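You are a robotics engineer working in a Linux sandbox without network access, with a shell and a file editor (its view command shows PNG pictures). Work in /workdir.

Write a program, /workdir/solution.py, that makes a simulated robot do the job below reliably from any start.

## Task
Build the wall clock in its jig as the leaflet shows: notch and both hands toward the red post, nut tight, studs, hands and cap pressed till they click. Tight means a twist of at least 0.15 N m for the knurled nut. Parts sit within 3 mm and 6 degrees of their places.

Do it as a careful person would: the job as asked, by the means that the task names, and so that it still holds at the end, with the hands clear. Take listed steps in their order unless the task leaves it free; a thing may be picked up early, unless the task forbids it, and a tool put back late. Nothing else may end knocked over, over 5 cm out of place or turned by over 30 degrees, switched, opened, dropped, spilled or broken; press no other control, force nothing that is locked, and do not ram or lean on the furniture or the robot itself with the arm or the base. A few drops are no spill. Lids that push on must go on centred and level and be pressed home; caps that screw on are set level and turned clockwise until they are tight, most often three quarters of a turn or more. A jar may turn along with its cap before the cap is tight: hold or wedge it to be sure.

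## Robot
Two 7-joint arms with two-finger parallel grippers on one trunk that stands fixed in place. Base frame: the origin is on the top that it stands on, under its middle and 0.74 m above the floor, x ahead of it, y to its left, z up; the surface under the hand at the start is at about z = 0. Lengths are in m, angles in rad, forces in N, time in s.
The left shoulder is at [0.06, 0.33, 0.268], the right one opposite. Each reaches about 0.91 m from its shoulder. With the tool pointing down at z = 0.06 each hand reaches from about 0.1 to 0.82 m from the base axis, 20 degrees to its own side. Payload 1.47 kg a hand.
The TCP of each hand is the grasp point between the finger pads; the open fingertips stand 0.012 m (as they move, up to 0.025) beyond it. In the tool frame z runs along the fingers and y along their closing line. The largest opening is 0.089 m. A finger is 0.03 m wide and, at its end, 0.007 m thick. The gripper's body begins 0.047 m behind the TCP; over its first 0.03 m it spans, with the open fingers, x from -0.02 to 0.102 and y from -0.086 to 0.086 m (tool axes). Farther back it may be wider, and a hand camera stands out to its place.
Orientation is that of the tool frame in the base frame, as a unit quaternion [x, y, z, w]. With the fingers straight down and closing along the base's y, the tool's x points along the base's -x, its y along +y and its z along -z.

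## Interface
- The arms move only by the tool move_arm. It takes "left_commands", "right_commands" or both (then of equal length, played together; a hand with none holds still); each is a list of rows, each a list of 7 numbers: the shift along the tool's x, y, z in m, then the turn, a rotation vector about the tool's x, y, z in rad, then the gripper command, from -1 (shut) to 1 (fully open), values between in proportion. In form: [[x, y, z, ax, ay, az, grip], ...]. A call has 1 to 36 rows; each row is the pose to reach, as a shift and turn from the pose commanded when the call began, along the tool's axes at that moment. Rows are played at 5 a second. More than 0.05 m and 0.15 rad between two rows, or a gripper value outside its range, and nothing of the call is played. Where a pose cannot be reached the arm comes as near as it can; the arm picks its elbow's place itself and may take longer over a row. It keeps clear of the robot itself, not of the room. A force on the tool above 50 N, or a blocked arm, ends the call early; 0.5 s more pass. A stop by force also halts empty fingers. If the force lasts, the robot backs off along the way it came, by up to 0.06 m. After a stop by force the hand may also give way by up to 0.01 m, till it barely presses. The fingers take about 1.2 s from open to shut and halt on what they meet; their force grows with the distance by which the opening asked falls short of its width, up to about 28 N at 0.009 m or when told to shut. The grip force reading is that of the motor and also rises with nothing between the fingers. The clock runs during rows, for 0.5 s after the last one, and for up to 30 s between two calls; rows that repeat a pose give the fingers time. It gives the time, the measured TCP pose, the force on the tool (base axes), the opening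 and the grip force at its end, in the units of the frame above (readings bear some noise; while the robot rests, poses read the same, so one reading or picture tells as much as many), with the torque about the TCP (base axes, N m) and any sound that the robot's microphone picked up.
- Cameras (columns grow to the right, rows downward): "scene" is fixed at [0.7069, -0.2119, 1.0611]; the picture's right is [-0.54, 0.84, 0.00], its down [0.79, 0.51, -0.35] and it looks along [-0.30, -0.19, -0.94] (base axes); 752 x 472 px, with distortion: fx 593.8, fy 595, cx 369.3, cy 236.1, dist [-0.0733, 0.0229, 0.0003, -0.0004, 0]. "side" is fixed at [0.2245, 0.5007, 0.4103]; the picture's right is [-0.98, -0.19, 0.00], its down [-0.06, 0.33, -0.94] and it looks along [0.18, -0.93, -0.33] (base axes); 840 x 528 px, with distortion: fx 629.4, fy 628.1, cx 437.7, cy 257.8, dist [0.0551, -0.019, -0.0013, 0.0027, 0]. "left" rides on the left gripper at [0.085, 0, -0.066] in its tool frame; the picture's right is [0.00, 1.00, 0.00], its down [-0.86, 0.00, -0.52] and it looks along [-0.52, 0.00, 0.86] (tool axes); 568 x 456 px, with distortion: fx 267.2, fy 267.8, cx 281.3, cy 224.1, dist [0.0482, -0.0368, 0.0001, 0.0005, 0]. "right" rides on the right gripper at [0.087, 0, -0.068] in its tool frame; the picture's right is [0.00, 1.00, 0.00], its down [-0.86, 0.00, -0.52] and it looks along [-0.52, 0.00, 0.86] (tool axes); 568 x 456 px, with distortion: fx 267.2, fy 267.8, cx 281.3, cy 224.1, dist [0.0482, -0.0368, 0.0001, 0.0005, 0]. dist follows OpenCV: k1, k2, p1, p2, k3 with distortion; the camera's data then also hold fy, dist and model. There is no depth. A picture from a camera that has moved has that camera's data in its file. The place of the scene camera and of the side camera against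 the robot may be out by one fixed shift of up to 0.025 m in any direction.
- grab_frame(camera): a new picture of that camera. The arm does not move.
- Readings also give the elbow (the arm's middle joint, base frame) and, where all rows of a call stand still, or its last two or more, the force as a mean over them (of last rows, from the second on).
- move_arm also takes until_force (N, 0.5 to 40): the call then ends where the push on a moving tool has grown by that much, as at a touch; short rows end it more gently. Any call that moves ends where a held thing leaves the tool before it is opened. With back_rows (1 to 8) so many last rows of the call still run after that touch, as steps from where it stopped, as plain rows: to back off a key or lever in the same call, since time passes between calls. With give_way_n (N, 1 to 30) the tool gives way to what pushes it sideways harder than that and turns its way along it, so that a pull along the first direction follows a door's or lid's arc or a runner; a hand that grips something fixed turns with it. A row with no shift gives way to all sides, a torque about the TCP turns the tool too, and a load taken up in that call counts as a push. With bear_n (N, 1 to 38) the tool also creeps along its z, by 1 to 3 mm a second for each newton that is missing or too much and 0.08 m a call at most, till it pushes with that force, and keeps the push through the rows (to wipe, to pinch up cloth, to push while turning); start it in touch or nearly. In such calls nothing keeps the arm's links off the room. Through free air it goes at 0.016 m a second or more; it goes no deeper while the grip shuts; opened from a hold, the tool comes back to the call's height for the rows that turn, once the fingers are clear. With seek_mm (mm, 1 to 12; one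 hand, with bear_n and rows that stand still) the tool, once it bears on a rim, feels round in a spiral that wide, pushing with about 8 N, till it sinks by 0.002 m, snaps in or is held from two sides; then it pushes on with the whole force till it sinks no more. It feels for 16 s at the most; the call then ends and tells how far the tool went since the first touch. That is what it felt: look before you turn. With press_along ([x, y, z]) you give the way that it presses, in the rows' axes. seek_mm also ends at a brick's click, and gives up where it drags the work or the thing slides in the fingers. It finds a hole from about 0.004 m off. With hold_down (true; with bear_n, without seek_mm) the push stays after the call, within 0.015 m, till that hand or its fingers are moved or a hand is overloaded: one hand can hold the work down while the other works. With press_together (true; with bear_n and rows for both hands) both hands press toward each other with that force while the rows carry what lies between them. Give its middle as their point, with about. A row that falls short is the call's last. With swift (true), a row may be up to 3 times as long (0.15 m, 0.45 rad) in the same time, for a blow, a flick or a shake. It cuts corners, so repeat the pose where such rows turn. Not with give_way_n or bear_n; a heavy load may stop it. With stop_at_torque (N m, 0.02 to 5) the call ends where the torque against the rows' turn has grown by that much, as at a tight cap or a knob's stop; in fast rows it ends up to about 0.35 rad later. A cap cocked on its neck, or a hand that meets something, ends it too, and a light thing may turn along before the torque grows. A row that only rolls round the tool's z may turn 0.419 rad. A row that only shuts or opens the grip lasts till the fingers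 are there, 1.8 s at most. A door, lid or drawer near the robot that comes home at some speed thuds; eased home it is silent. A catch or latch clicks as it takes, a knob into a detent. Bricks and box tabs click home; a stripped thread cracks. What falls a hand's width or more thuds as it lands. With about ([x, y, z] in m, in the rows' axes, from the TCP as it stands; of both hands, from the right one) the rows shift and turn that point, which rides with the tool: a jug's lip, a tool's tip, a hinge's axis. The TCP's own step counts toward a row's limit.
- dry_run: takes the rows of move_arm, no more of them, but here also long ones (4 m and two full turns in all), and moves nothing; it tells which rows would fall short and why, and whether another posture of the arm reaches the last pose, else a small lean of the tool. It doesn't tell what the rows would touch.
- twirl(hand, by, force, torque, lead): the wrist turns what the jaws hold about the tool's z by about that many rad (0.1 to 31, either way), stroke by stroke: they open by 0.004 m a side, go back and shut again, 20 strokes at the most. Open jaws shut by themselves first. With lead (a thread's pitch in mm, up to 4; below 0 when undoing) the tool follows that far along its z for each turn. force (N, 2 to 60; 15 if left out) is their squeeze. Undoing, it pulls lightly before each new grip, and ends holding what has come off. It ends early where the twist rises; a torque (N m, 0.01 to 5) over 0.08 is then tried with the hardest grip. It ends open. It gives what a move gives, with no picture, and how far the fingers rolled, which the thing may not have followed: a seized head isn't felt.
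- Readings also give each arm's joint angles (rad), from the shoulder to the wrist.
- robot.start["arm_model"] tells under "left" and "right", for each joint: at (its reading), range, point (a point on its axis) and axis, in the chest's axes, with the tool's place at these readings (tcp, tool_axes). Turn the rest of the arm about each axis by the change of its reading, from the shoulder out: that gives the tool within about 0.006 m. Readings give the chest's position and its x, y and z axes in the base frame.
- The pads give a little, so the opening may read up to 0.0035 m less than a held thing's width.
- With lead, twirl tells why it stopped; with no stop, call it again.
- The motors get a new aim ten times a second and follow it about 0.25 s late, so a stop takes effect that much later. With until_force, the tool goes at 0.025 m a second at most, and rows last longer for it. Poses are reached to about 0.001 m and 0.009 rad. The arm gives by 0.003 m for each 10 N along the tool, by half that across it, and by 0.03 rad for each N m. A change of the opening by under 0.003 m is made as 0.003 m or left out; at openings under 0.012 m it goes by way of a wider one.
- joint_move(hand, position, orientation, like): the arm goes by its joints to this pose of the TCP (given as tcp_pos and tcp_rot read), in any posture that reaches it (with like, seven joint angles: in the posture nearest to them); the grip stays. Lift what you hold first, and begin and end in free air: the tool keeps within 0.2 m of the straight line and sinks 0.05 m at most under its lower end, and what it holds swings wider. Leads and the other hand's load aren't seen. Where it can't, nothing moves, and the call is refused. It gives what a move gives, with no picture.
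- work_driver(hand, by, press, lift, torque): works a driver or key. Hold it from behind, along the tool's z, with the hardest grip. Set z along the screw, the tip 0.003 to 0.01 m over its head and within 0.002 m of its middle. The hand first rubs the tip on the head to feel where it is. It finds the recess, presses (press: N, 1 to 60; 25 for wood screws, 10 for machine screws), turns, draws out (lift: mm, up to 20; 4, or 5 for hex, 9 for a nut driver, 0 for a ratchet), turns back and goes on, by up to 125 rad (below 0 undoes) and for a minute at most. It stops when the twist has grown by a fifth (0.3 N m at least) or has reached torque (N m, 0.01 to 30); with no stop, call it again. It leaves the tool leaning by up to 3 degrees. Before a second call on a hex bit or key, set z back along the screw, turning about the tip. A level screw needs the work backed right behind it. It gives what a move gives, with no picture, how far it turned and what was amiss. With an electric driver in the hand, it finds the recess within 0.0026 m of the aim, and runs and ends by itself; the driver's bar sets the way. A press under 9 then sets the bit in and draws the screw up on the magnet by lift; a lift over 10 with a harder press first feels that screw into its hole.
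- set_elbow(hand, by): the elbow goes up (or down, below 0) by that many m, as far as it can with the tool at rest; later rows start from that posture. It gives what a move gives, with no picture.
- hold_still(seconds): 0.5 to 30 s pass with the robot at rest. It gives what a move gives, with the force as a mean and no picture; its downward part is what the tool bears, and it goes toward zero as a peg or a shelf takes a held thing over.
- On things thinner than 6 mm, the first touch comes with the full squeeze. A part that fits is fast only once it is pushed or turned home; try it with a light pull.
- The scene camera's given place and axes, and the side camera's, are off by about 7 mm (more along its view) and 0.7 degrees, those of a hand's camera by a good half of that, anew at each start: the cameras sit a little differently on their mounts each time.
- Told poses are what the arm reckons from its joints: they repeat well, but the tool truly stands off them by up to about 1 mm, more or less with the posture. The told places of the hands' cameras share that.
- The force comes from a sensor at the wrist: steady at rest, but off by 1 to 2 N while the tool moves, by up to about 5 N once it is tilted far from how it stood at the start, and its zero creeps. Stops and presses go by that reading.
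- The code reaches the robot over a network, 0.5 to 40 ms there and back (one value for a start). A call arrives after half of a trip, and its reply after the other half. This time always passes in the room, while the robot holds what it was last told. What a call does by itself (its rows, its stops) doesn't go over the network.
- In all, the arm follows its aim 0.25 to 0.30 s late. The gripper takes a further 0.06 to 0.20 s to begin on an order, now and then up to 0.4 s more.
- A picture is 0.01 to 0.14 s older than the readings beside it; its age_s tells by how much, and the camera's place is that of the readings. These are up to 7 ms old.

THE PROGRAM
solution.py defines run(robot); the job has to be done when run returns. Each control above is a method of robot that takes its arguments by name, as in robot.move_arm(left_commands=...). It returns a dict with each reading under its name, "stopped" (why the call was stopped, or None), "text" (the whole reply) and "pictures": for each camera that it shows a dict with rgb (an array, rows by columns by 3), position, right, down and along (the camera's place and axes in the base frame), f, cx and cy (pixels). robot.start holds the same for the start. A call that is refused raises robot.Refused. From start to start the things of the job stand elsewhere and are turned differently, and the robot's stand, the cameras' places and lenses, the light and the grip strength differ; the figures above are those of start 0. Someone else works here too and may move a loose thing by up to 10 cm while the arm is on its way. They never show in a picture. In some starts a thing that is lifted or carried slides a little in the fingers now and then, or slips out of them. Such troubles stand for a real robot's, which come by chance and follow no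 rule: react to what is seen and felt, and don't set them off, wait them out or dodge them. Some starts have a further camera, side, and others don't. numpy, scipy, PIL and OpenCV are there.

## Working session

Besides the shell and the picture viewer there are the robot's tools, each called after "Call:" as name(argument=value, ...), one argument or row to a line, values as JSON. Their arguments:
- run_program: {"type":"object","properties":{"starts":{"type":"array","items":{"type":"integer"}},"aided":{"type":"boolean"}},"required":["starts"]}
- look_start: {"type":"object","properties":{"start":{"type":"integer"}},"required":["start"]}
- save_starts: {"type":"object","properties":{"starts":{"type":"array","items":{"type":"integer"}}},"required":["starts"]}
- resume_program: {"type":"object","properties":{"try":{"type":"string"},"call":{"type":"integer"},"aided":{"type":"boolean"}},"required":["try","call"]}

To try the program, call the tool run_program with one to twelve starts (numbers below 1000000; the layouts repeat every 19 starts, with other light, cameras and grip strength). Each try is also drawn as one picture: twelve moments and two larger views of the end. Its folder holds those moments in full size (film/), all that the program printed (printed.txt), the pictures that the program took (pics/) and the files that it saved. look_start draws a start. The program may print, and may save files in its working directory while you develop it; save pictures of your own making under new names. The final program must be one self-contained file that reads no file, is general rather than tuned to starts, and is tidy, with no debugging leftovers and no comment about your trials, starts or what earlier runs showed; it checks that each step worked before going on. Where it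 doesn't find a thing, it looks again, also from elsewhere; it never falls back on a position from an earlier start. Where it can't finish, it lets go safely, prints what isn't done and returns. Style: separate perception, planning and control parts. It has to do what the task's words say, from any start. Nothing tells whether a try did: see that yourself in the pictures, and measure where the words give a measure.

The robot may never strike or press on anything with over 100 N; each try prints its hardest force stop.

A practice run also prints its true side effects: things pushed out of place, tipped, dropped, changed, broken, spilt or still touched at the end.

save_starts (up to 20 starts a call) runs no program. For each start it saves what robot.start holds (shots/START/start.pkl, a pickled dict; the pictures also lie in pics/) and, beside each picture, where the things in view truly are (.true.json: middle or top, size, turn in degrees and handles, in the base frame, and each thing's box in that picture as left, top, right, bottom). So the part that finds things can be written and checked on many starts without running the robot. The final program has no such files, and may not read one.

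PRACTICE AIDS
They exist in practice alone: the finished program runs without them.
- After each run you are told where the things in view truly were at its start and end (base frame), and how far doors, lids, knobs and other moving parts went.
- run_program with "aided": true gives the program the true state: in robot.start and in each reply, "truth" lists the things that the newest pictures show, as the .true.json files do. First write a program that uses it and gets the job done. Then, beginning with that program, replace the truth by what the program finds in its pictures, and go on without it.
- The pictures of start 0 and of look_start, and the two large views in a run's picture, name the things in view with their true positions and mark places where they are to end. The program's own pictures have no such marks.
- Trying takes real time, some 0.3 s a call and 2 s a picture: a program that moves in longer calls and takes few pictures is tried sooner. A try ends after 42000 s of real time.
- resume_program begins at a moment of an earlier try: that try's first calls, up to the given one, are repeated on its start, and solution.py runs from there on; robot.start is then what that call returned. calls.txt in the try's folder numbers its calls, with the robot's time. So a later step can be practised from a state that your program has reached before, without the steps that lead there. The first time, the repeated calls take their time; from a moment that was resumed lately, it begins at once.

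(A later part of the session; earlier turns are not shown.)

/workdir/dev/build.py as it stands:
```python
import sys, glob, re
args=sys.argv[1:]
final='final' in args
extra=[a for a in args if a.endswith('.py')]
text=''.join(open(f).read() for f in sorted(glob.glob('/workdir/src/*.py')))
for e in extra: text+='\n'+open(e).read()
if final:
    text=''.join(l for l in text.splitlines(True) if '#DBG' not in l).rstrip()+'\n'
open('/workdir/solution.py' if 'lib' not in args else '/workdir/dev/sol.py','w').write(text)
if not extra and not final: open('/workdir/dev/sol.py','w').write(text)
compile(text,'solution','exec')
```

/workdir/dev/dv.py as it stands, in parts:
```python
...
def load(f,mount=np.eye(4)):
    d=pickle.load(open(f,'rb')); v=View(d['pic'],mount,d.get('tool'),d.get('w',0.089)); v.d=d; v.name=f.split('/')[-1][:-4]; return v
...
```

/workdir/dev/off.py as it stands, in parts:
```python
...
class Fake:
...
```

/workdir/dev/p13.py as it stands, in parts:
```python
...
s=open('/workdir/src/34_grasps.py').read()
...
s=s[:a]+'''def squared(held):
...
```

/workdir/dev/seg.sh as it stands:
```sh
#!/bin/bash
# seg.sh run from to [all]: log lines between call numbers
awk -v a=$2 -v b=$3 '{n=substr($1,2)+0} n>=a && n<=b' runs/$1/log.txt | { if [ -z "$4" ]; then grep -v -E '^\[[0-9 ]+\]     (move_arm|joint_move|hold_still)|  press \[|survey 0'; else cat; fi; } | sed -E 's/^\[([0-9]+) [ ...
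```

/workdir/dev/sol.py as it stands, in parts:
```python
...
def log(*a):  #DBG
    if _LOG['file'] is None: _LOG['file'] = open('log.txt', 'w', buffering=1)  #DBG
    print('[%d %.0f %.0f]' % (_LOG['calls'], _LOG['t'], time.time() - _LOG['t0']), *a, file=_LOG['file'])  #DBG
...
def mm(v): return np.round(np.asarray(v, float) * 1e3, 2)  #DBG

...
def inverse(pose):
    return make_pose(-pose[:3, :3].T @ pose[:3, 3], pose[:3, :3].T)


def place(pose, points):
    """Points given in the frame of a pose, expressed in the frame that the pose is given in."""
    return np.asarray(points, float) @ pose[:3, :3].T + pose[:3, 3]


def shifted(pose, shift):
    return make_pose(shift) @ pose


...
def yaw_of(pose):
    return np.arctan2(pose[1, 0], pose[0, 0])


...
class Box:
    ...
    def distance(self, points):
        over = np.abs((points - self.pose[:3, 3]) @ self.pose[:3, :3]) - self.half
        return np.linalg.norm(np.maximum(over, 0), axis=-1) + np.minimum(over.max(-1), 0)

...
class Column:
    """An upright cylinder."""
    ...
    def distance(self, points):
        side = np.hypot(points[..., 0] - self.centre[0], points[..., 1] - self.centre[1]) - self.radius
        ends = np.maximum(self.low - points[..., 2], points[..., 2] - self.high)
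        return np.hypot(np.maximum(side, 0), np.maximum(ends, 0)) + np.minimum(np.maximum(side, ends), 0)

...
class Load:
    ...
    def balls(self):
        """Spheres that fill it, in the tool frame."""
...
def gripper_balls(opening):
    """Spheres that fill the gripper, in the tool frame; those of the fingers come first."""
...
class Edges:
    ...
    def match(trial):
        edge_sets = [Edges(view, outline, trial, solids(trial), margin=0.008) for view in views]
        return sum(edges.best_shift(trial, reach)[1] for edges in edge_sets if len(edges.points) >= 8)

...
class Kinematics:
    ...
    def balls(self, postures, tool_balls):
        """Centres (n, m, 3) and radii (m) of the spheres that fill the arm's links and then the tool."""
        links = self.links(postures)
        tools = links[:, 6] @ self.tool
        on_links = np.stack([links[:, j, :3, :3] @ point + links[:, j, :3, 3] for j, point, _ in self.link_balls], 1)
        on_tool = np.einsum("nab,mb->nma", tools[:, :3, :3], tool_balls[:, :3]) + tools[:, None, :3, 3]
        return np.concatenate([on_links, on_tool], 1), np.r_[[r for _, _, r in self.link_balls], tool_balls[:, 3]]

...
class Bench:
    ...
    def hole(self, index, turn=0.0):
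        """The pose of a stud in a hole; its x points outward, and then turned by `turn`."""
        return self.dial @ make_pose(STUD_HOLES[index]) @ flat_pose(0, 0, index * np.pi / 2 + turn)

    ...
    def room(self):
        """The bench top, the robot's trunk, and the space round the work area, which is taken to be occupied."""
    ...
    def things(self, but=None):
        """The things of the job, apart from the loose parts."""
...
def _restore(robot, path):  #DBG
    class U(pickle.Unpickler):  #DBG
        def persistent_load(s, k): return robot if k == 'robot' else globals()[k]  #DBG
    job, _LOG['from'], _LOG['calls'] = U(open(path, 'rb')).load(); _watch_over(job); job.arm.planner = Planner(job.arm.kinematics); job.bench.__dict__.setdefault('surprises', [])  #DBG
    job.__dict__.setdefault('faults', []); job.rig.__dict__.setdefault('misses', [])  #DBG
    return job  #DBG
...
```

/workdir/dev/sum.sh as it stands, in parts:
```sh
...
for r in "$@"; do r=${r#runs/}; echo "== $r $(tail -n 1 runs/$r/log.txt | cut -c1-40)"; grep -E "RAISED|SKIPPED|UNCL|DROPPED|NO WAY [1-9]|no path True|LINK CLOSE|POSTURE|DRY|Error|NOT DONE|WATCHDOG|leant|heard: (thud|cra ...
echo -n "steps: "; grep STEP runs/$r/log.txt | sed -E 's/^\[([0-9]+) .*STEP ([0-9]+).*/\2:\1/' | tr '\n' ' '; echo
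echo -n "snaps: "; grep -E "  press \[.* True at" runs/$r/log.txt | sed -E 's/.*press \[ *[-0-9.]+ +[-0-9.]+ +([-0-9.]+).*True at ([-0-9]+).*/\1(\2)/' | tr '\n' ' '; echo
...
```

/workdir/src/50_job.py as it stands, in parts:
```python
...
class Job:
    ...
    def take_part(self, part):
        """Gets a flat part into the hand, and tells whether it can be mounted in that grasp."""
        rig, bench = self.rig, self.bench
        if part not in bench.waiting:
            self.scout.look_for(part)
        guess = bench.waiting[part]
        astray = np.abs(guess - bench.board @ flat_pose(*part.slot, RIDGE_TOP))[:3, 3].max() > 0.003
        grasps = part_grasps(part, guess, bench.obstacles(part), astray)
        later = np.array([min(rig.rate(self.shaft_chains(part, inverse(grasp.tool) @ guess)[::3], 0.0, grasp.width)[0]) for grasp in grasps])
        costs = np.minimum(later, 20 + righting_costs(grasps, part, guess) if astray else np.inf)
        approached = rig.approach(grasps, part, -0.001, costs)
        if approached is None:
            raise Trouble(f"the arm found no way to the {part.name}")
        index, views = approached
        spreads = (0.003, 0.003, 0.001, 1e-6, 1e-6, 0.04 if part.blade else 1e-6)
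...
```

```bash
cd /workdir; for s in 31 32 33 37 45 21 29 4; do r=037_start$s; n=$(grep "STEP 15" runs/$r/log.txt | sed -E 's/^\[([0-9]+) .*/\1/'); echo "=== $s (cap from $n)"; grep -E "RAISED|UNCL|DROPPED|NO WAY [1-9]|no path True|LINK CLOSE|POSTURE|DRY|heard: (thud|crack)" runs/$r/log.txt | sed -E 's/^\[([0-9]+) [0-9]+ [0-9]+\] */\1 /; s/ +/ /g; s/([0-9]\.[0-9]{3})[0-9]+/\1/g' | awk -v n=${n:-99999} '$1<n' | cut -c1-130; grep STEP runs/$r/log.txt | sed -E 's/^\[([0-9]+) .*STEP ([0-9]+).*/\2:\1/' | tr '\n' ' '; echo; done; echo; grep -h -E "insert cap|seek" runs/036_*/log.txt | grep -A1 "insert cap" | sed -E 's/^\[([0-9]+) [0-9]+ [0-9]+\] */\1 /; s/ +/ /g' | grep -v '^--' | paste - - | cut -c1-150
```

```text
=== 31 (cap from 503)
156 POSTURE differs 0.356 [-0.503 0.002 0.356 2.278 0.021 0.852 2.192]
273 POSTURE differs 0.332 [-0.195 -0.009 0.068 2.374 0.841 0.422 1.025]
0:0 1:51 2:89 3:95 4:95 5:95 6:127 7:127 8:164 9:195 10:272 11:357 12:437 13:502 14:503 15:503 
=== 32 (cap from 648)
49 POSTURE differs 0.306 [ 0.922 0.047 -0.23 2.058 -0.059 1.134 2.552]
50 POSTURE differs 0.616 [ 0.41 -0.003 -0.618 2.168 -0.047 1.025 2.436]
0:0 1:48 2:226 3:232 4:232 5:232 6:266 7:266 8:296 9:327 10:416 11:501 12:586 13:647 14:648 15:648 
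=== 33 (cap from 722)
68 RAISED the fingers cannot get at a stud
89 RAISED the fingers met something above the stud
109 RAISED the fingers met something above the stud
193 RAISED the hand met something on its way to a part
218 POSTURE differs 0.326 [ 0.185 0.012 -0.323 2.253 0.003 0.88 -0.405]
424 NO WAY 36 0
428 NO WAY 18 0
448 RAISED the fingers missed the stud
623 NO WAY 36 0
627 NO WAY 18 0
0:0 1:53 2:139 3:145 4:145 5:145 6:179 7:179 8:226 9:257 10:336 11:424 12:623 13:721 14:722 15:722 
=== 37 (cap from )
134 RAISED the face does not lie on its seat
140 RAISED the face does not lie on its seat
146 RAISED the face does not lie on its seat
152 RAISED the face does not lie on its seat
158 RAISED the face does not lie on its seat
164 RAISED the face does not lie on its seat
0:0 1:50 2:86 3:92 4:92 5:92 
=== 45 (cap from 1040)
209 NO WAY 36 0
212 NO WAY 18 0
345 RAISED the stud did not go on
469 RAISED the stud did not go on
575 RAISED the stud did not go on
858 NO WAY 9 0
887 POSTURE differs 0.258 [ 0.593 0.052 0.433 2.412 -1.25 -0.215 -1.576]
0:0 1:52 2:90 3:96 4:96 5:96 6:145 7:145 8:178 9:209 10:708 11:811 12:978 13:1039 14:1040 15:1040 
=== 21 (cap from 754)
98 RAISED the fingers cannot get at a stud
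133 RAISED the fingers cannot get at a stud
140 RAISED the fingers cannot get at a stud
147 RAISED the fingers cannot get at a stud
155 RAISED the fingers cannot get at a stud
255 NO WAY 36 0
258 NO WAY 18 0
389 RAISED the stud did not go on
452 RAISED the fingers missed the stud
464 RAISED the fingers missed the stud
476 RAISED the fingers missed the stud
488 RAISED the fingers missed the stud
665 NO WAY 13 0
0:0 1:45 2:156 3:162 4:162 5:162 6:193 7:193 8:224 9:255 10:489 11:570 12:661 13:753 14:754 15:754 
=== 29 (cap from 728)
114 RAISED the stud slipped out of the fingers
115 DROPPED stud at [-8.83 72.95 51.13]
262 RAISED the nut slipped out of the fingers
263 DROPPED nut at [ -0.81 0.16 127.08]
0:0 1:53 2:195 3:202 4:202 5:202 6:235 7:235 8:333 9:364 10:447 11:536 12:626 13:727 14:728 15:728 
=== 4 (cap from 702)
488 POSTURE differs 0.350 [ 0.086 -0.007 0.379 2.442 -0.164 0.737 -1.932]
0:0 1:52 2:120 3:126 4:126 5:126 6:180 7:180 8:209 9:240 10:368 11:487 12:592 13:701 14:702 15:702 

918 insert cap offset [0.31 0.08] -0.14 stop 102.18 True	788 insert cap offset [0.09 0.01] -0.14 stop 100.68 True
256 move_arm {'bear_n': 5, 'seek_mm': 3, 'press_along': [0.031122511146017325, -0.0, 0.9995155773173152]} p [427.5 391. 103.1] OFF [1.15 1.59 6.57] 0.
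780 insert cap offset [-0.4 0.01] 0.04 stop 102.85 True	781 move_arm {'bear_n': 5, 'seek_mm': 3, 'press_along': [0.0019335354197980005, -0.0, 0.999998
787 insert cap offset [ 0.36 -0.16] 0.04 stop 105.45 True	788 move_arm {'bear_n': 5, 'seek_mm': 3, 'press_along': [0.0019335354197980005, -0.0, 0.9999
794 insert cap offset [-0.06 0.86] -0.2 stop 103.05 True	795 move_arm {'bear_n': 5, 'seek_mm': 3, 'press_along': [0.0019335354197980005, -0.0, 0.99999
805 insert cap offset [-0.13 -0.92] -0.2 stop 106.75 True	806 move_arm {'bear_n': 5, 'seek_mm': 3, 'press_along': [0.0019335354197980005, -0.0, 0.9999
814 insert cap offset [0.28 0.38] 0.04 stop 106.05 True	815 move_arm {'bear_n': 5, 'seek_mm': 3, 'press_along': [0.0019335354197980005, -0.0, 0.999998
820 insert cap offset [-1.13 -0.15] -0.07 stop 106.65 True	821 move_arm {'bear_n': 5, 'seek_mm': 3, 'press_along': [0.0019335354197980005, -0.0, 0.999
826 insert cap offset [ 1.07 -0.08] 0.16 stop 105.95 True	827 move_arm {'bear_n': 5, 'seek_mm': 3, 'press_along': [0.0019335354197980005, -0.0, 0.9999
831 insert cap offset [-1.02 0.78] 0.16 stop 106.75 True	832 move_arm {'bear_n': 5, 'seek_mm': 3, 'press_along': [0.0019335354197980005, -0.0, 0.99999
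840 insert cap offset [ 0.43 -0.57] 0.04 stop 106.85 True	841 move_arm {'bear_n': 5, 'seek_mm': 3, 'press_along': [0.0019335354197980005, -0.0, 0.9999
880 insert cap offset [ 0.1 -0.06] -0.11 stop 107.22 True	881 move_arm {'bear_n': 5, 'seek_mm': 3, 'press_along': [-0.001732075357883164, -0.0, 0.9999
887 insert cap offset [-0.09 0.35] 0.15 stop 107.12 True	888 move_arm {'bear_n': 5, 'seek_mm': 3, 'press_along': [-0.001732075357883164, -0.0, 0.99999
894 insert cap offset [-0.61 -0.36] 0.04 stop 107.22 True	895 move_arm {'bear_n': 5, 'seek_mm': 3, 'press_along': [-0.001732075357883164, -0.0, 0.9999
899 insert cap offset [ 0.96 -0.05] 0.04 stop 106.32 True	900 move_arm {'bear_n': 5, 'seek_mm': 3, 'press_along': [-0.001732075357883164, -0.0, 0.9999
904 insert cap offset [ 0.19 -0.5 ] 0.15 stop 106.22 True	905 move_arm {'bear_n': 5, 'seek_mm': 3, 'press_along': [-0.001732075357883164, -0.0, 0.9999
915 insert cap offset [-0.65 0.1 ] -0.0 stop 107.42 True	916 move_arm {'bear_n': 5, 'seek_mm': 3, 'press_along': [-0.001732075357883164, -0.0, 0.99999
922 insert cap offset [0.63 1. ] 0.04 stop 103.42 True	923 move_arm {'bear_n': 5, 'seek_mm': 3, 'press_along': [-0.001732075357883164, -0.0, 0.9999984
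929 insert cap offset [-0.63 0.71] -0.22 stop 107.32 True	930 move_arm {'bear_n': 5, 'seek_mm': 3, 'press_along': [-0.001732075357883164, -0.0, 0.9999
936 insert cap offset [ 0.13 -1.26] 0.15 stop 106.02 True	937 move_arm {'bear_n': 5, 'seek_mm': 3, 'press_along': [-0.001732075357883164, -0.0, 0.9999
980 insert cap offset [-0.2 0.16] -0.02 stop 106.48 True	981 move_arm {'bear_n': 5, 'seek_mm': 3, 'press_along': [0.0017320753067917277, -0.0, 0.99999
989 insert cap offset [ 0.07 -0.31] -0.18 stop 103.38 True	990 move_arm {'bear_n': 5, 'seek_mm': 3, 'press_along': [0.0017320753067917277, -0.0, 0.999
997 insert cap offset [ 0.7 -0.05] 0.07 stop 107.08 True	998 move_arm {'bear_n': 5, 'seek_mm': 3, 'press_along': [0.0017320753067917277, -0.0, 0.99999
1003 insert cap offset [0.01 0.57] -0.18 stop 106.08 True	1004 move_arm {'bear_n': 5, 'seek_mm': 3, 'press_along': [0.0017320753067917277, -0.0, 0.999
1014 insert cap offset [-0.66 -0.51] 0.23 stop 103.58 True	1015 move_arm {'bear_n': 5, 'seek_mm': 3, 'press_along': [0.0017320753067917277, -0.0, 0.99
796 insert cap offset [ 0.01 -0.06] 0.13 stop 102.17 True	257 move_arm {'bear_n': 5, 'seek_mm': 3, 'press_along': [-0.001890968356704916, -0.0, 0.9999
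860 insert cap offset [ 0.1 -0.22] 0.05 stop 104.01 True	861 move_arm {'bear_n': 5, 'seek_mm': 3, 'press_along': [-5.067404865603268e-11, -0.0, 1.0]} 
836 insert cap offset [0.03 0.1 ] -0.09 stop 102.22 True	740 move_arm {'bear_n': 5, 'seek_mm': 3, 'press_along': [-0.20172791785117009, -0.0, 0.979441
835 insert cap offset [ 0.19 -0.3 ] -0.07 stop 105.44 True	836 move_arm {'bear_n': 5, 'seek_mm': 3, 'press_along': [-0.003462673240679409, -0.0, 0.999
842 insert cap offset [0.01 0.17] 0.16 stop 106.24 True	843 move_arm {'bear_n': 5, 'seek_mm': 3, 'press_along': [-0.003462673240679409, -0.0, 0.999994
848 insert cap offset [-0.45 0.03] -0.2 stop 106.24 True	849 move_arm {'bear_n': 5, 'seek_mm': 3, 'press_along': [-0.003462673240679409, -0.0, 0.99999
795 insert cap offset [0.15 0.24] 0.18 stop 105.59 True	796 move_arm {'bear_n': 5, 'seek_mm': 3, 'press_along': [0.0005223420716458872, -0.0, 0.999999
801 insert cap offset [-0.13 -0.46] 0.18 stop 104.99 True	802 move_arm {'bear_n': 5, 'seek_mm': 3, 'press_along': [0.0005223420716458872, -0.0, 0.9999
923 insert cap offset [0.18 0.09] -0.17 stop 101.61 True	
```

```bash
cd /workdir; sed -i 's/astray = np.abs(guess - bench.board @ flat_pose(\*part.slot, RIDGE_TOP))\[:3, 3\].max() > 0.003/astray = bool(np.abs(guess - bench.board @ flat_pose(*part.slot, RIDGE_TOP))[:3, 3].max() > 0.003)/' src/50_job.py; grep -n "astray =" src/50_job.py; W=190 bash dev/seg.sh 037_start37 92 135 | grep -v "TROUBLE\|SKIPPED"; echo; W=200 bash dev/seg.sh 037_start37 118 130 all
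```

```text
226:        astray = bool(np.abs(guess - bench.board @ flat_pose(*part.slot, RIDGE_TOP))[:3, 3].max() > 0.003)
92 shaft [-0.24 0.19 -0.09] 0.839 2
92 STEP 3 the hanger
92 STEP 4 the rubber washer
92 STEP 5 the clock face
98 face [ 12.07 215.42 46.7 ] [-0.035 0.070 4.886] 0.920
98 TRUTH poured clock face tool [0.1 0.9 0.7] jig [ 0.2 0.9 -0.7] yaw 0 tilt 0 0 [0.04, 0.046]
98 pinch 210.000 1 [0.144 0.145 inf inf]
99 scene [ 7.01 -14.72 17.35] -0.046 0.934 0.934
111 held face [-0.04 1.17 0. ] 0.729 0.823 at [ -0.14 0.96 122.64]
111 TRUTH poured clock face tool [ 0.2 -1.6 1.5] jig [ 1.2 0.9 -1.6] yaw 0 tilt 1 0 [0.113, 0.124]
117 insert clock face offset [ 0.06 -0.18] 0.24 stop 79.75 True
118 TRUTH poured clock face tool [-0.6 0.2 1.2] jig [1.3 0. 0.2] yaw 0 tilt 0 0 [0.079, 0.086]
125 insert clock face offset [-0.25 -0.51] -0.25 stop 73.05 True
134 dial [ 0.09 -1.16 76.46] [-0.431 -2.913 -0.128] 0.570
134 TRUTH poured clock face tool [-0.9 -1.5 -0.6] jig [-1.3 1.2 0.5] yaw 0 tilt 5 3 [0.062, 0.086]
134 RAISED the face does not lie on its seat

118 TRUTH poured clock face tool [-0.6 0.2 1.2] jig [1.3 0. 0.2] yaw 0 tilt 0 0 [0.079, 0.086]
119 move_arm p [ 561.7 -321.6 111.7] F [-0.7 -0.8 -1.4] w 6.1 
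120 move_arm p [ 562.6 -320.8 112.1] F [-0.7 -1. -1.4] w 6.1 
121 move_arm p [ 562.9 -320.7 111.9] F [-0.8 -0.8 -1.5] w 6.1 
122 move_arm p [ 561.6 -321.2 112. ] F [-0.6 -0.7 -1.3] w 6.1 
123 move_arm p [ 562.5 -320.5 112.2] F [-0.3 -1.3 -1.4] w 6.1 
124 move_arm {'until_force': 1.5} p [ 562.3 -320.7 80.7] OFF [-0.05 13.9 0.25] 0.009 F [-0.5 -1. -0.2] w 6.1 stopped in row 26 (right hand): touch
125 move_arm {'until_force': 1.5} p [ 562.3 -320.8 75.2] OFF [-0.02 9.03 0.35] 0.010 F [-0.6 -0.8 0.2] w 6.1 stopped in row 9 (right hand): touch
125 insert clock face offset [-0.25 -0.51] -0.25 stop 73.05 True
126 move_arm p [ 562.2 -320.8 75.1] F [-0.4 -1. -0.2] w 14.0 
127 move_arm p [ 569.3 -295.2 75.7] F [-0.6 -1. -0.1] w 14.0 
128 move_arm p [ 569.5 -295.9 145.3] F [-0.8 -1. -0.2] w 14.0 
129 joint_move p [ 516.3 -397.9 211.6] F [-0.1 -0.2 -0.3] w 14.0 
130 hold_still {'seconds': 0.5} p [ 516.4 -397.8 211.7] F [-0.2 -0.1 -0.2] w 14.0 
```

```bash
cd /workdir; W=170 bash dev/seg.sh 037_start45 209 350 | head -70
```

```text
209 dial [ 0.81 -0.31 72.24] [ 0.058 -0.039 0.028] 0.920
209 TRUTH poured clock face tool [0.3 0.6 1.3] jig [ 0.5 -0.5 -1.2] yaw 0 tilt 0 0 [0.065, 0.071]
209 STEP 9 hour stud 1
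209 NO WAY 36 0
212 NO WAY 18 0
215 inspect stud 2 [-0.28 -0.04 -1.24] [-0.940 0.337 -0.031] 0.064
215 TRUTH hour stud tool [ 0.4 0.4 -0.4] jig [ 0.2 -0.7 0.1] yaw -111 tilt 92 92 [0.0, 0.012]
216 no path False
226 relocate [ 0.46 -0.06 -0.3 ] [ 0.152 0.321 -1.108] 0.058
226 TRUTH hour stud tool [ 0.7 -0.8 0.2] jig [-0.2 -1. 0.4] yaw -115 tilt 92 91 [0.0, 0.012]
229 take: touched True short -0.57
232 held [-13.47 -0.5 19.98] 12.0
248 inspect stud 2 [ 0.29 -1.04 1.39] [-0.455 -0.889 -0.034] 0.025
248 TRUTH hour stud tool [-0.3 0.2 1. ] jig [-0.2 -0.4 -1. ] yaw -165 tilt 92 92 [-0.001, 0.013]
256 relocate [-0.2 0.53 -0.64] [-0.272 0.200 -1.573] 0.036
256 TRUTH hour stud tool [ 0.7 -0.1 0.4] jig [ 0.3 -0.6 -0.4] yaw -165 tilt 92 92 [-0.001, 0.013]
258 take: touched True short -0.38
261 held [-16.66 0.29 20.25] 11.6
265 TRUTH hour stud tool [0.1 0.4 0.4] jig [-0.3 -0.2 -0.4] yaw 16 tilt 92 92 [0.057, 0.071]
271 dial [ 0.48 -0.68 70.59] [ 0.019 0.295 -0.232 ] 0.869
271 TRUTH hour stud tool [ 0. -0.9 0.4] jig [ 1. -0.1 0. ] yaw 99 tilt 1 0 [0.089, 0.104]
275 insert stud offset [0.28 0.03] -0.07 stop 74.41 True
276 TRUTH hour stud tool [ 0.6 -0.3 0.4] jig [ 0.4 -0.3 0.6] yaw 99 tilt 1 0 [0.069, 0.085]
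280 insert stud offset [-0.88 -0.16] 0.07 stop 74.41 True
281 TRUTH hour stud tool [ 0.6 -0.2 0.6] jig [ 0.4 -0.5 0.6] yaw 99 tilt 1 0 [0.069, 0.085]
287 insert stud offset [-0.08 0.92] 0.07 stop 74.31 True
288 TRUTH hour stud tool [ 0.7 -0.5 0.1] jig [0.5 0. 0.7] yaw 99 tilt 1 0 [0.069, 0.085]
292 insert stud offset [ 0.52 -1.36] 0.07 stop 75.93 True
293 TRUTH hour stud tool [ 0.1 -1. 0.2] jig [1. 0.1 0.1] yaw 99 tilt 1 0 [0.07, 0.086]
296 insert stud offset [1.43 0.43] -0.11 stop 75.63 True
297 TRUTH hour stud tool [ 0.4 -1. -0.1] jig [1. 0.4 0.4] yaw 99 tilt 1 0 [0.07, 0.086]
303 insert stud offset [-1.32 -1.5 ] 0.07 stop 76.22 True
304 TRUTH hour stud tool [ 0.8 -1.1 0.3] jig [1.1 0.1 0.8] yaw 99 tilt 1 0 [0.071, 0.087]
310 insert stud offset [-1.56 0.96] 0.07 stop 74.46 True
311 TRUTH hour stud tool [ 0.5 -0.4 0.7] jig [ 0.6 -0.6 0.5] yaw 99 tilt 1 0 [0.069, 0.085]
314 insert stud offset [0.4 2.18] 0.07 stop 76.43 True
315 TRUTH hour stud tool [ 0.6 -0.6 0.2] jig [ 0.7 -0. 0.6] yaw 99 tilt 1 0 [0.071, 0.087]
322 insert stud offset [ 1.53 -0.72] 0.0 stop 76.36 True
323 TRUTH hour stud tool [ 0.6 -0.8 -0. ] jig [0.7 0.3 0.6] yaw 99 tilt 1 0 [0.071, 0.087]
327 insert stud offset [ 0.32 -2.76] -0.04 stop 76.63 True
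328 TRUTH hour stud tool [ 0.4 -0.5 0.4] jig [ 0.6 -0.2 0.4] yaw 99 tilt 1 0 [0.071, 0.087]
338 insert stud offset [2.28 2.01] 0.07 stop 76.76 True
339 TRUTH hour stud tool [ 0.2 -0.8 -0.2] jig [0.7 0.4 0.2] yaw 99 tilt 1 0 [0.071, 0.087]
343 insert stud offset [-2.31 -0.21] 0.07 stop 74.73 True
344 TRUTH hour stud tool [ 0.2 -0.7 0.9] jig [ 0.9 -0.6 0.3] yaw 99 tilt 1 0 [0.069, 0.085]
345 RAISED the stud did not go on
345 TROUBLE hour stud 1 the stud did not go on 
```

```bash
cd /workdir; cat runs/03[0-7]_*/log.txt | grep "insert clock face" | awk '{printf "%.1f\n", $(NF-1)}' | sort -n | tr '\n' ' '; echo; ls runs/037_start45/*.pkl | sed -n '28,50p' | xargs -n1 basename | tr '\n' ' '; W=200 bash dev/seg.sh 037_start45 273 281 all; cat dev/off.py | head -60; cat dev/pk.py
```

```text
65.2 65.3 65.3 65.3 65.4 65.4 65.5 65.5 65.6 65.6 65.7 65.7 65.7 65.8 66.0 66.0 66.1 66.2 66.2 66.2 66.3 66.4 66.5 66.5 66.5 66.5 66.7 67.4 68.8 70.3 72.2 73.0 73.1 73.9 75.5 76.3 77.4 79.4 79.8 79.8 79.8 80.2 84.4 84.6 84.9 85.0 85.3 85.5 85.6 85.6 85.6 86.2 86.3 86.3 
0142_dial.pkl 0145_dial.pkl 0148_inspect.pkl 0151_inspect.pkl 0156_aside.pkl 0159_hover.pkl 0171_held.pkl 0200_shaft.pkl 0203_shaft.pkl 0206_dial.pkl 0209_dial.pkl 0212_inspect.pkl 0215_inspect.pkl 0223_aside.pkl 0226_hover.pkl 0245_inspect.pkl 0248_inspect.pkl 0253_aside.pkl 0256_hover.pkl 0265_held.pkl 0271_aim.pkl 0276_stopped.pkl 0281_stopped.pkl 273 move_arm p [380.8 396.2 96.4] F [-0.4 0.2 -1.5] w 11.6 
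274 move_arm p [380.6 397.1 96.6] F [-0.3 0.3 -1.5] w 11.6 
275 move_arm {'until_force': 2.5} p [380.3 396.9 90.6] OFF [ 5.85 -0.32 0.52] 0.002 F [-0.3 0.1 -0.8] w 11.6 stopped in row 9 (left hand): touch
275 insert stud offset [0.28 0.03] -0.07 stop 74.41 True
276 TRUTH hour stud tool [ 0.6 -0.3 0.4] jig [ 0.4 -0.3 0.6] yaw 99 tilt 1 0 [0.069, 0.085]
277 move_arm p [380.1 397. 96.2] F [-0.3 0. -1.8] w 11.6 
278 move_arm p [380.6 396.1 95.9] F [-0.4 0. -1.4] w 11.6 
279 move_arm p [380.2 396. 96.1] F [-0.2 0.2 -1.5] w 11.6 
280 move_arm {'until_force': 2.5} p [380.4 396. 90.6] OFF [ 5.36 -0.45 0.04] 0.002 F [-0.4 0.2 -1. ] w 11.6 stopped in row 8 (left hand): touch
280 insert stud offset [-0.88 -0.16] 0.07 stop 74.41 True
281 TRUTH hour stud tool [ 0.6 -0.2 0.6] jig [ 0.4 -0.5 0.6] yaw 99 tilt 1 0 [0.069, 0.085]
from dv import *
def tp(t,dy=0,z=0): return flat_pose(t['centre'][0],t['centre'][1],np.radians(t['yaw']+dy),z)
class Fake:
    def __init__(s,k): s.start=pickle.load(open(f'/workdir/shots/{k}/start.pkl','rb'))
def world(k):
    T=tr.truth(k); b=Bench(tjig(k)); r=Fake(k)
    if k==16:
        vs=[View(p,tool=Arm(r,c).pose if c in('left','right') else None) for c,p in r.start['pictures'].items()]
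        b.jig=b.shaft=max((search([v],JIG_MARKS,(-.1,-.85),(.9,.85),np.radians([-45,-135]))[0] for v in vs),key=lambda x:x[0])[1]
    arm=min((Arm(r,s) for s in ('left','right')),key=lambda a:np.linalg.norm(a.kinematics.shoulder-b.jig[:3,3]))
    b.board=tp(T['parts board'][0],90) if 'parts board' in T else b.jig@flat_pose(0,-.25)
    b.leaflet=tp(T['leaflet'][0],90)@flat_pose(-.0935,0) if 'leaflet' in T else b.jig@flat_pose(.2,0)
    b.face=tp(T['poured clock face'][0],90,.0465); b.stand=b.face[:2,3]
    b.waiting={p:b.board@flat_pose(*p.slot,RIDGE_TOP) for p in BOARD_PARTS}
    sh=arm.kinematics.shoulder*(1,-1,1); b.other_arm=[Column(sh,.1,0,.37)]
    for n,B in (('hour stud',STUD_BODY),('knurled nut',NUT_BODY),('white cap',CAP_BODY)):
        for t in T.get(n,[]):
            c=np.array(t['centre']); tl=np.radians(t['tilt']); y=np.radians(t['yaw'])
            if B is NUT_BODY and tl>.3:
                so=[jig_solids(b.jig)[0],board_solids(b.board)[0]]; q=c*(1,1,0)+.005*Z; g=[distance_to(so,q+1e-4*a)-distance_to(so,q) for a in (X,Y)]; y=np.arctan2(g[1],g[0])
            ax=heading(y)*np.sin(tl)+Z*np.cos(tl)
            b.loose.append(Item(B,axis_pose(B,c+(.003*ax if B is STUD_BODY else 0),ax)))
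    return Rig(arm,b)
import sys, pickle, cv2, numpy as np
# pk.py out cols scale [crop=x0,y0,x1,y1] files.pkl
a=sys.argv[1:]; out,cols,sc=a[0],int(a[1]),float(a[2]); a=a[3:]; crop=None
if a[0].startswith('crop='): crop=[int(x) for x in a[0][5:].split(',')]; a=a[1:]
ims=[]
for f in a:
    im=pickle.load(open(f,'rb'))['pic']['rgb'][:,:,::-1].copy() if f.endswith('pkl') else cv2.imread(f)
    if crop: im=im[crop[1]:crop[3],crop[0]:crop[2]]
    im=(255*(im/255.)**0.75).astype(np.uint8)
    im=cv2.resize(im,None,fx=sc,fy=sc,interpolation=cv2.INTER_CUBIC if sc>1 else cv2.INTER_AREA)
    cv2.putText(im,f.split('/')[-1][:-4],(2,12),0,0.45,(0,255,0),1); ims.append(im)
h=max(i.shape[0] for i in ims); w=max(i.shape[1] for i in ims)
ims=[cv2.copyMakeBorder(i,0,h-i.shape[0],0,w-i.shape[1],cv2.BORDER_CONSTANT) for i in ims]
while len(ims)%cols: ims.append(np.zeros_like(ims[0]))
cv2.imwrite('/workdir/view/'+out+'.png',np.vstack([np.hstack(ims[i:i+cols]) for i in range(0,len(ims),cols)]))
```

```bash
cd /workdir/dev; python3 build.py lib; cat > t52.py <<'EOF'
from off import *
import sol
R='/workdir/runs/037_start45/'
job=sol._restore(Fake(45%19),R+'state_09.pk')
d=pickle.load(open(R+'0281_stopped.pkl','rb'))
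b=job.bench; arm=job.arm
print('stand',b.stand, [ (t['name'],np.round(t['centre'],4),t['foot_top_z']) for t in d['truth']])
c,r=arm.kinematics.balls(d['q'],gripper_balls(d['w']))
tool=d['tool']; print(np.round(tool,3))
S=b.room()+b.things()
g=np.array([s.distance(c[0])-r for s in S])
for i in np.argsort(g.min(1))[:5]:
    j=g[i].argmin(); print(i,type(S[i]).__name__, mm(g[i,j]), 'ball in tool',mm(place(inverse(tool),c[0][j])),mm(r[j]), 'at',mm(c[0][j]))
EOF
python3 t52.py; cd ..; python3 dev/pk.py out 2 1.0 runs/037_start45/0271_aim.pkl runs/037_start45/0281_stopped.pkl; ls runs/037_start45/film
```

```text
stand [0.5046 0.5381] [('steel hanger', array([0.205, 0.104, 0.023]), [0.022, 0.024]), ('rubber washer', array([0.335, 0.232, 0.024]), [0.022, 0.025]), ('poured clock face', array([0.428, 0.321, 0.068]), [0.065, 0.071]), ('brass washer', array([0.298, 0.196, 0.023]), [0.022, 0.024]), ('knurled nut', array([0.428, 0.321, 0.077]), [0.071, 0.082]), ('hour stud', array([0.371, 0.377, 0.077]), [0.069, 0.085]), ('hour stud', array([0.427, 0.127, 0.006]), [-0.001, 0.013]), ('hour stud', array([0.072, 0.043, 0.006]), [0.0, 0.012]), ('hour stud', array([0.069, 0.088, 0.006]), [0.0, 0.012]), ('short hour hand', array([0.357, 0.173, 0.026]), [0.022, 0.029]), ('long minute hand', array([0.271, 0.089, 0.026]), [0.022, 0.029]), ('white cap', array([0.28 , 0.349, 0.006]), [0.0, 0.011]), ('clock movement', array([0.428, 0.321, 0.077]), [0.045, 0.109]), ('drying stand', array([0.505, 0.537, 0.02 ]), [0.0, 0.04]), ('parts board', array([0.268, 0.158, 0.011]), [0.0, 0.022]), ('leaflet', array([0.613, 0.092, 0.133]), [0.0, 0.265])]
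[[ 0.011 -0.892 -0.453  0.38 ]
 [ 0.02   0.453 -0.891  0.396]
 [ 1.     0.001  0.023  0.091]
 [ 0.     0.     0.     1.   ]]
37 Column 0.37 ball in tool [  -0.26   -0.39 -209.56] 40.0 at [475.64 582.6   85.56]
38 Column 1.31 ball in tool [ -6.2  -47.23 -46.63] 10.0 at [443.55 416.04  83.31]
15 Column 9.86 ball in tool [ -6.2  -36.75 -40.91] 10.0 at [431.62 415.7   83.45]
0 Box 32.72 ball in tool [ -43.23   -7.19 -116.53] 12.0 at [439.11 495.74  44.72]
10 Box 36.75 ball in tool [-12.21  -9.17  22.51] 3.5 at [378.25 371.54  78.9 ]
00_0s.png
01_39s.png
02_107s.png
03_152s.png
04_210s.png
05_310s.png
06_612s.png
07_843s.png
08_1040s.png
09_1217s.png
10_1499s.png
11_1644s.png
```

View /workdir/view/out.png

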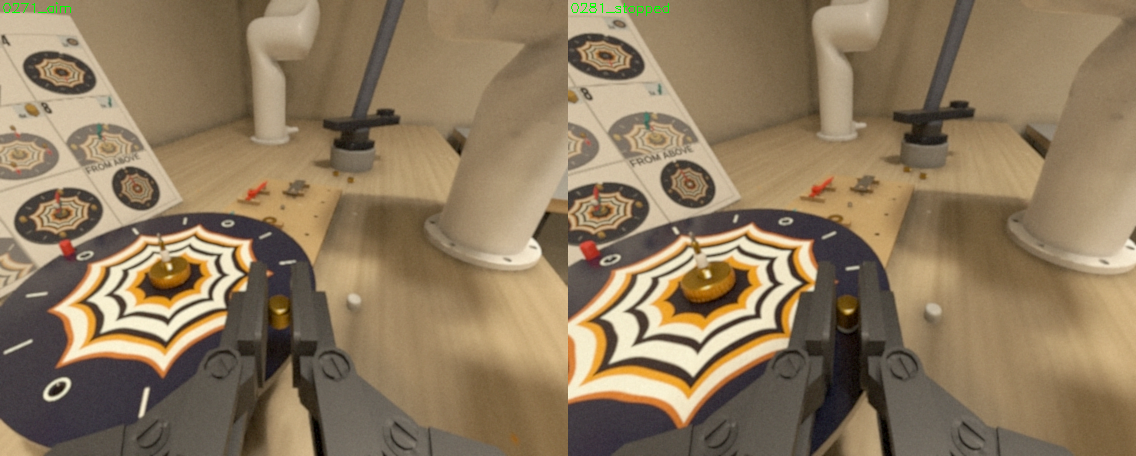

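```bash
cd /workdir/dev; cat > t53.py <<'EOF'
from off import *
import sol, glob, re
rows=[]
for R in sorted(glob.glob('/workdir/runs/03[567]_start*')):
    s=int(R.split('start')[1]); L=open(R+'/log.txt').read().split('\n')
    fs=sorted(glob.glob(R+'/*_aim.pkl'))
    if not fs: continue
    job=sol._restore(Fake(s%19),R+'/state_09.pk'); b=job.bench
    for f in fs:
        d=pickle.load(open(f,'rb')); n=int(f.split('/')[-1][:4])
        stops=[]
        for l in L:
            m=re.match(r'\[(\d+) ',l)
            if not m or int(m[1])<=n: continue
            if 'insert stud' in l: stops.append(float(l.split()[-2]))
            elif stops and (' stud ' in l and 'TRUTH' not in l or 'RAISED' in l): break
        held=d['load'][1]; tool=d['tool']; p=tool@held
        tool=shifted(tool,(0.0725-p[2,3])*Z)
        h=min(range(4),key=lambda i:np.linalg.norm((b.hole(i)-p)[:2,3])); tool=shifted(tool,(b.hole(h)-p)[:3,3]*(1,1,0))
        skew=np.degrees(yaw_of(inverse(b.hole(h))@p))
        B=gripper_balls(d['w']); c=place(tool,B[:,:3])
        kn=place(tool,[(0,sd*y,z) for sd in(-1,1) for y,z in((.047,-.047),(.037,-.041),(.047,-.06))])
        rk=np.linalg.norm((kn-b.dial[:3,3])[:,:2],axis=1).min()
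        st=Column(b.stand,.045,0,.04); g=st.distance(c)-B[:,3]; j=g.argmin()
        rows.append((stops[0],f"{R[-11:]} {n} skew {skew:4.0f} held {mm(held[0,3]):6.1f} pitch {np.degrees(tool[2,2]):4.1f} knuckle r {mm(rk):5.0f} stand {mm(g[j]):5.1f} z{mm(B[j,2]):.0f} stops {stops[:4]}"))
for _,r in sorted(rows,reverse=True): 
    if 1: print(r)
EOF
python3 t53.py > ../view/t53.txt; wc -l ../view/t53.txt; head -24 ../view/t53.txt; echo ...; awk '$11<112 || $13<12' ../view/t53.txt | tail -n 22
```

```text
96 ../view/t53.txt
036_start35 375 skew   60 held  -17.1 pitch  2.8 knuckle r   107 stand 282.7 z22 stops [76.04, 74.7]
037_start21 316 skew   48 held  -16.6 pitch  1.7 knuckle r   117 stand 210.6 z22 stops [75.86, 77.76, 74.64, 76.54]
037_start33 516 skew  -48 held  -16.3 pitch  2.7 knuckle r   118 stand 161.1 z-135 stops [75.51, 74.71, 76.41, 74.91]
035_start27 582 skew  -72 held  -16.6 pitch  2.1 knuckle r    94 stand 296.6 z-47 stops [75.41]
036_start35 469 skew   60 held  -16.1 pitch  1.2 knuckle r   107 stand 283.0 z22 stops [75.3, 71.95]
/037_start4 653 skew   36 held  -15.8 pitch  1.1 knuckle r   126 stand 211.7 z22 stops [75.27, 75.57, 76.07, 73.57]
036_start22 552 skew   48 held  -16.6 pitch  1.9 knuckle r   118 stand 285.8 z22 stops [75.14, 71.48]
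035_start28 398 skew   72 held  -16.2 pitch  1.8 knuckle r    94 stand  43.9 z-47 stops [75.11, 75.2, 75.21, 75.2]
036_start21 770 skew   48 held  -16.4 pitch  0.9 knuckle r   117 stand 209.4 z22 stops [75.03]
037_start45 508 skew  -72 held  -17.0 pitch  1.3 knuckle r    96 stand   5.1 z-210 stops [75.0, 73.9, 76.0, 75.1]
036_start30 424 skew   60 held  -16.5 pitch  1.5 knuckle r   107 stand  56.3 z-85 stops [74.78]
036_start32 504 skew   48 held  -16.3 pitch  2.1 knuckle r   118 stand 248.9 z22 stops [74.69]
037_start29 480 skew   36 held  -16.5 pitch  0.8 knuckle r   126 stand 230.0 z22 stops [74.62]
037_start45 614 skew  -72 held  -16.8 pitch  0.6 knuckle r    95 stand   7.2 z-170 stops [74.61, 75.88, 74.26, 74.4]
037_start45 384 skew  -72 held  -16.1 pitch  1.2 knuckle r    95 stand   4.6 z-210 stops [74.61, 74.37, 75.52, 75.02]
/037_start4 516 skew   36 held  -16.5 pitch  2.5 knuckle r   126 stand 211.7 z22 stops [74.55, 74.95, 75.85, 72.69]
037_start29 693 skew   36 held  -15.9 pitch  2.8 knuckle r   126 stand 230.0 z22 stops [74.43]
037_start45 271 skew  -72 held  -16.7 pitch  1.2 knuckle r    95 stand   5.4 z-170 stops [74.41, 74.41, 74.31, 75.93]
036_start31 509 skew   48 held  -17.1 pitch  1.3 knuckle r   117 stand 251.2 z22 stops [74.33]
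037_start21 430 skew   48 held  -16.4 pitch  0.4 knuckle r   117 stand 210.9 z22 stops [74.31]
036_start32 871 skew   48 held  -16.8 pitch  0.6 knuckle r   117 stand 248.6 z22 stops [74.26]
/037_start4 300 skew   60 held  -16.9 pitch  1.0 knuckle r   108 stand  15.6 z-93 stops [74.08, 74.96, 72.28]
037_start45 738 skew  -60 held  -16.5 pitch  2.0 knuckle r   109 stand  22.6 z-170 stops [74.07, 74.79, 72.07]
036_start32 704 skew   48 held  -16.6 pitch  3.3 knuckle r   117 stand 248.5 z22 stops [73.93]
...
036_start35 375 skew   60 held  -17.1 pitch  2.8 knuckle r   107 stand 282.7 z22 stops [76.04, 74.7]
035_start27 582 skew  -72 held  -16.6 pitch  2.1 knuckle r    94 stand 296.6 z-47 stops [75.41]
036_start35 469 skew   60 held  -16.1 pitch  1.2 knuckle r   107 stand 283.0 z22 stops [75.3, 71.95]
035_start28 398 skew   72 held  -16.2 pitch  1.8 knuckle r    94 stand  43.9 z-47 stops [75.11, 75.2, 75.21, 75.2]
037_start45 508 skew  -72 held  -17.0 pitch  1.3 knuckle r    96 stand   5.1 z-210 stops [75.0, 73.9, 76.0, 75.1]
036_start30 424 skew   60 held  -16.5 pitch  1.5 knuckle r   107 stand  56.3 z-85 stops [74.78]
037_start45 614 skew  -72 held  -16.8 pitch  0.6 knuckle r    95 stand   7.2 z-170 stops [74.61, 75.88, 74.26, 74.4]
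037_start45 384 skew  -72 held  -16.1 pitch  1.2 knuckle r    95 stand   4.6 z-210 stops [74.61, 74.37, 75.52, 75.02]
037_start45 271 skew  -72 held  -16.7 pitch  1.2 knuckle r    95 stand   5.4 z-170 stops [74.41, 74.41, 74.31, 75.93]
/037_start4 300 skew   60 held  -16.9 pitch  1.0 knuckle r   108 stand  15.6 z-93 stops [74.08, 74.96, 72.28]
037_start45 738 skew  -60 held  -16.5 pitch  2.0 knuckle r   109 stand  22.6 z-170 stops [74.07, 74.79, 72.07]
035_start27 498 skew  -72 held  -16.6 pitch  0.7 knuckle r    95 stand 297.3 z-47 stops [73.88]
037_start45 922 skew  -60 held  -16.4 pitch  2.5 knuckle r   107 stand  18.1 z-170 stops [72.39]
035_start28 493 skew   60 held  -16.2 pitch  1.5 knuckle r   107 stand  35.3 z-47 stops [72.04]
035_start25 507 skew   60 held  -16.0 pitch  1.9 knuckle r   106 stand 289.1 z22 stops [72.01]
037_start45 1007 skew  -60 held  -16.8 pitch  2.3 knuckle r   107 stand  20.0 z-170 stops [72.0]
/037_start4 438 skew   60 held  -16.5 pitch  1.0 knuckle r   106 stand  17.8 z-93 stops [71.93]
036_start22 467 skew   60 held  -16.8 pitch  2.4 knuckle r   106 stand  91.0 z-47 stops [71.88]
035_start25 618 skew   60 held  -16.5 pitch  2.5 knuckle r   106 stand 289.5 z22 stops [71.86]
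035_start25 310 skew   60 held  -16.8 pitch  2.4 knuckle r   106 stand 289.5 z22 stops [71.86]
035_start25 407 skew   60 held  -16.3 pitch  1.9 knuckle r   106 stand 289.2 z22 stops [71.84]
035_start24 416 skew   60 held  -16.6 pitch  0.8 knuckle r   107 stand 160.0 z22 stops [71.74]
```

```bash
cd /workdir; W=150 bash dev/seg.sh 037_start21 300 490 | grep -v "^[0-9]* TROUBLE" | head -75
```

```text
301 relocate [ 0.17 -0.42 -0.91] [-0.143 -0.080 0.004] 0.046
301 TRUTH hour stud tool [0.3 0. 0.5] jig [-0.3 0.1 -0.5] yaw -141 tilt 92 91 [-0.001, 0.013]
303 take: touched True short -0.58
306 held [-16.64 0.4 19.52] 11.5
310 TRUTH hour stud tool [0.6 0.6 0.5] jig [-0.4 0.7 -0.5] yaw 41 tilt 92 91 [0.057, 0.072]
316 dial [ 1.95 -1.11 71.8 ] [-0.024 0.008 0.344] 0.956
316 TRUTH hour stud tool [-1.6 0.1 0.4] jig [-0.3 0.3 -1.6] yaw 99 tilt 1 0 [0.087, 0.103]
320 insert stud offset [-0.08 -0.12] -0.12 stop 75.86 True
321 TRUTH hour stud tool [-1.9 -0. 0.2] jig [-0.2 0.1 -1.9] yaw 99 tilt 1 0 [0.068, 0.084]
324 insert stud offset [0.46 0.65] -0.12 stop 77.76 True
325 TRUTH hour stud tool [-1.8 0.1 0.7] jig [-0.5 0.6 -1.8] yaw 99 tilt 1 0 [0.07, 0.086]
329 insert stud offset [-0.89 -0.17] -0.12 stop 74.64 True
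330 TRUTH hour stud tool [-1.6 -0.2 -0.1] jig [-0.1 -0.2 -1.6] yaw 99 tilt 1 0 [0.067, 0.083]
333 insert stud offset [ 0.79 -1.01] -0.06 stop 76.54 True
334 TRUTH hour stud tool [-1.6 0.2 0.6] jig [-0.4 0.5 -1.5] yaw 99 tilt 1 0 [0.069, 0.085]
338 insert stud offset [-0.7 1.32] -0.12 stop 77.04 True
339 TRUTH hour stud tool [-1.1 -0.4 0.6] jig [-0.8 0.1 -1. ] yaw 99 tilt 1 0 [0.07, 0.085]
344 insert stud offset [1.86 0.47] -0.12 stop 78.74 True
345 TRUTH hour stud tool [-1.8 -0.1 0.5] jig [-0.5 0.3 -1.7] yaw 99 tilt 1 0 [0.071, 0.087]
353 insert stud offset [-0.29 -2.01] -0.12 stop 77.34 True
354 TRUTH hour stud tool [-1.3 0.4 -0. ] jig [ 0.3 0.3 -1.3] yaw 99 tilt 1 0 [0.07, 0.086]
359 insert stud offset [-1.8 -0.96] -0.01 stop 76.66 True
360 TRUTH hour stud tool [-1.7 -0.6 0.2] jig [-0.6 -0.3 -1.7] yaw 99 tilt 1 0 [0.069, 0.085]
365 insert stud offset [0.71 1.44] -0.12 stop 78.64 True
366 TRUTH hour stud tool [-1.6 0.2 0.4] jig [-0.2 0.4 -1.6] yaw 99 tilt 1 0 [0.071, 0.087]
376 insert stud offset [-2.13 0.8 ] -0.12 stop 78.0 True
377 TRUTH hour stud tool [-1. 0.2 0.5] jig [-0.3 0.5 -1. ] yaw 99 tilt 1 0 [0.071, 0.087]
380 insert stud offset [ 1.62 -1.82] -0.12 stop 78.74 True
381 TRUTH hour stud tool [-1.8 0.1 0.4] jig [-0.3 0.3 -1.7] yaw 99 tilt 1 0 [0.071, 0.087]
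387 insert stud offset [-0.33 2.6 ] -0.12 stop 78.44 True
388 TRUTH hour stud tool [-1.4 -0.3 0.1] jig [-0.3 -0.1 -1.4] yaw 99 tilt 1 0 [0.071, 0.087]
389 RAISED the stud did not go on
406 inspect stud 2 [-0.95 -1.87 -0.36] [ 0.499 0.866 -0.011] 0.012
406 TRUTH hour stud tool [ 0.4 -1. 0.3] jig [-0.6 0.9 -0.4] yaw -124 tilt 92 91 [-0.001, 0.013]
414 relocate [-0.14 -0.08 -0.13] [ 0.213 -0.138 -1.135] 0.009
414 TRUTH hour stud tool [ 1.2 -0.3 0.2] jig [-0.6 1.1 -0.2] yaw -110 tilt 92 90 [-0.001, 0.013]
417 take: touched True short -0.78
420 held [-16.36 -0.27 20.04] 11.5
424 TRUTH hour stud tool [ 0.8 -0.1 0.8] jig [-0.3 0.7 -0.8] yaw 69 tilt 92 90 [0.057, 0.072]
430 dial [ 1.9 -1.28 71.75] [-0.023 0.000 0.238] 0.964
430 TRUTH hour stud tool [ 0.6 -0.4 0.1] jig [-0.3 -0.2 0.6] yaw 100 tilt 2 0 [0.089, 0.105]
434 insert stud offset [ 0.09 -0.02] 0.14 stop 74.31 True
441 stud 3 [ 0.61 -0.27 -1.7 ] 0.126
441 TRUTH hour stud tool [ 25.7 -18.2 -5.6] jig [ 5.7 31.4 2. ] yaw 66 tilt 92 0 [0.069, 0.086]
446 TRUTH hour stud tool [ 5.8 -31.4 -2. ] jig [ 5.7 31.4 2. ] yaw 66 tilt 92 0 [0.069, 0.086]
448 take: touched False short 0.12
452 RAISED the fingers missed the stud
458 TRUTH hour stud tool [ 5.8 -31.4 -2. ] jig [ 5.7 31.4 2. ] yaw 66 tilt 92 0 [0.069, 0.086]
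460 take: touched False short -0.18
464 RAISED the fingers missed the stud
470 TRUTH hour stud tool [ 5.8 -31.4 -2. ] jig [ 5.7 31.4 2. ] yaw 66 tilt 92 0 [0.069, 0.086]
472 take: touched False short 0.22
476 RAISED the fingers missed the stud
482 TRUTH hour stud tool [ 5.8 -31.4 -2. ] jig [ 5.7 31.4 2. ] yaw 66 tilt 92 0 [0.069, 0.086]
484 take: touched False short -0.28
488 RAISED the fingers missed the stud
489 SKIPPED hour stud 1
489 STEP 10 hour stud 2
```

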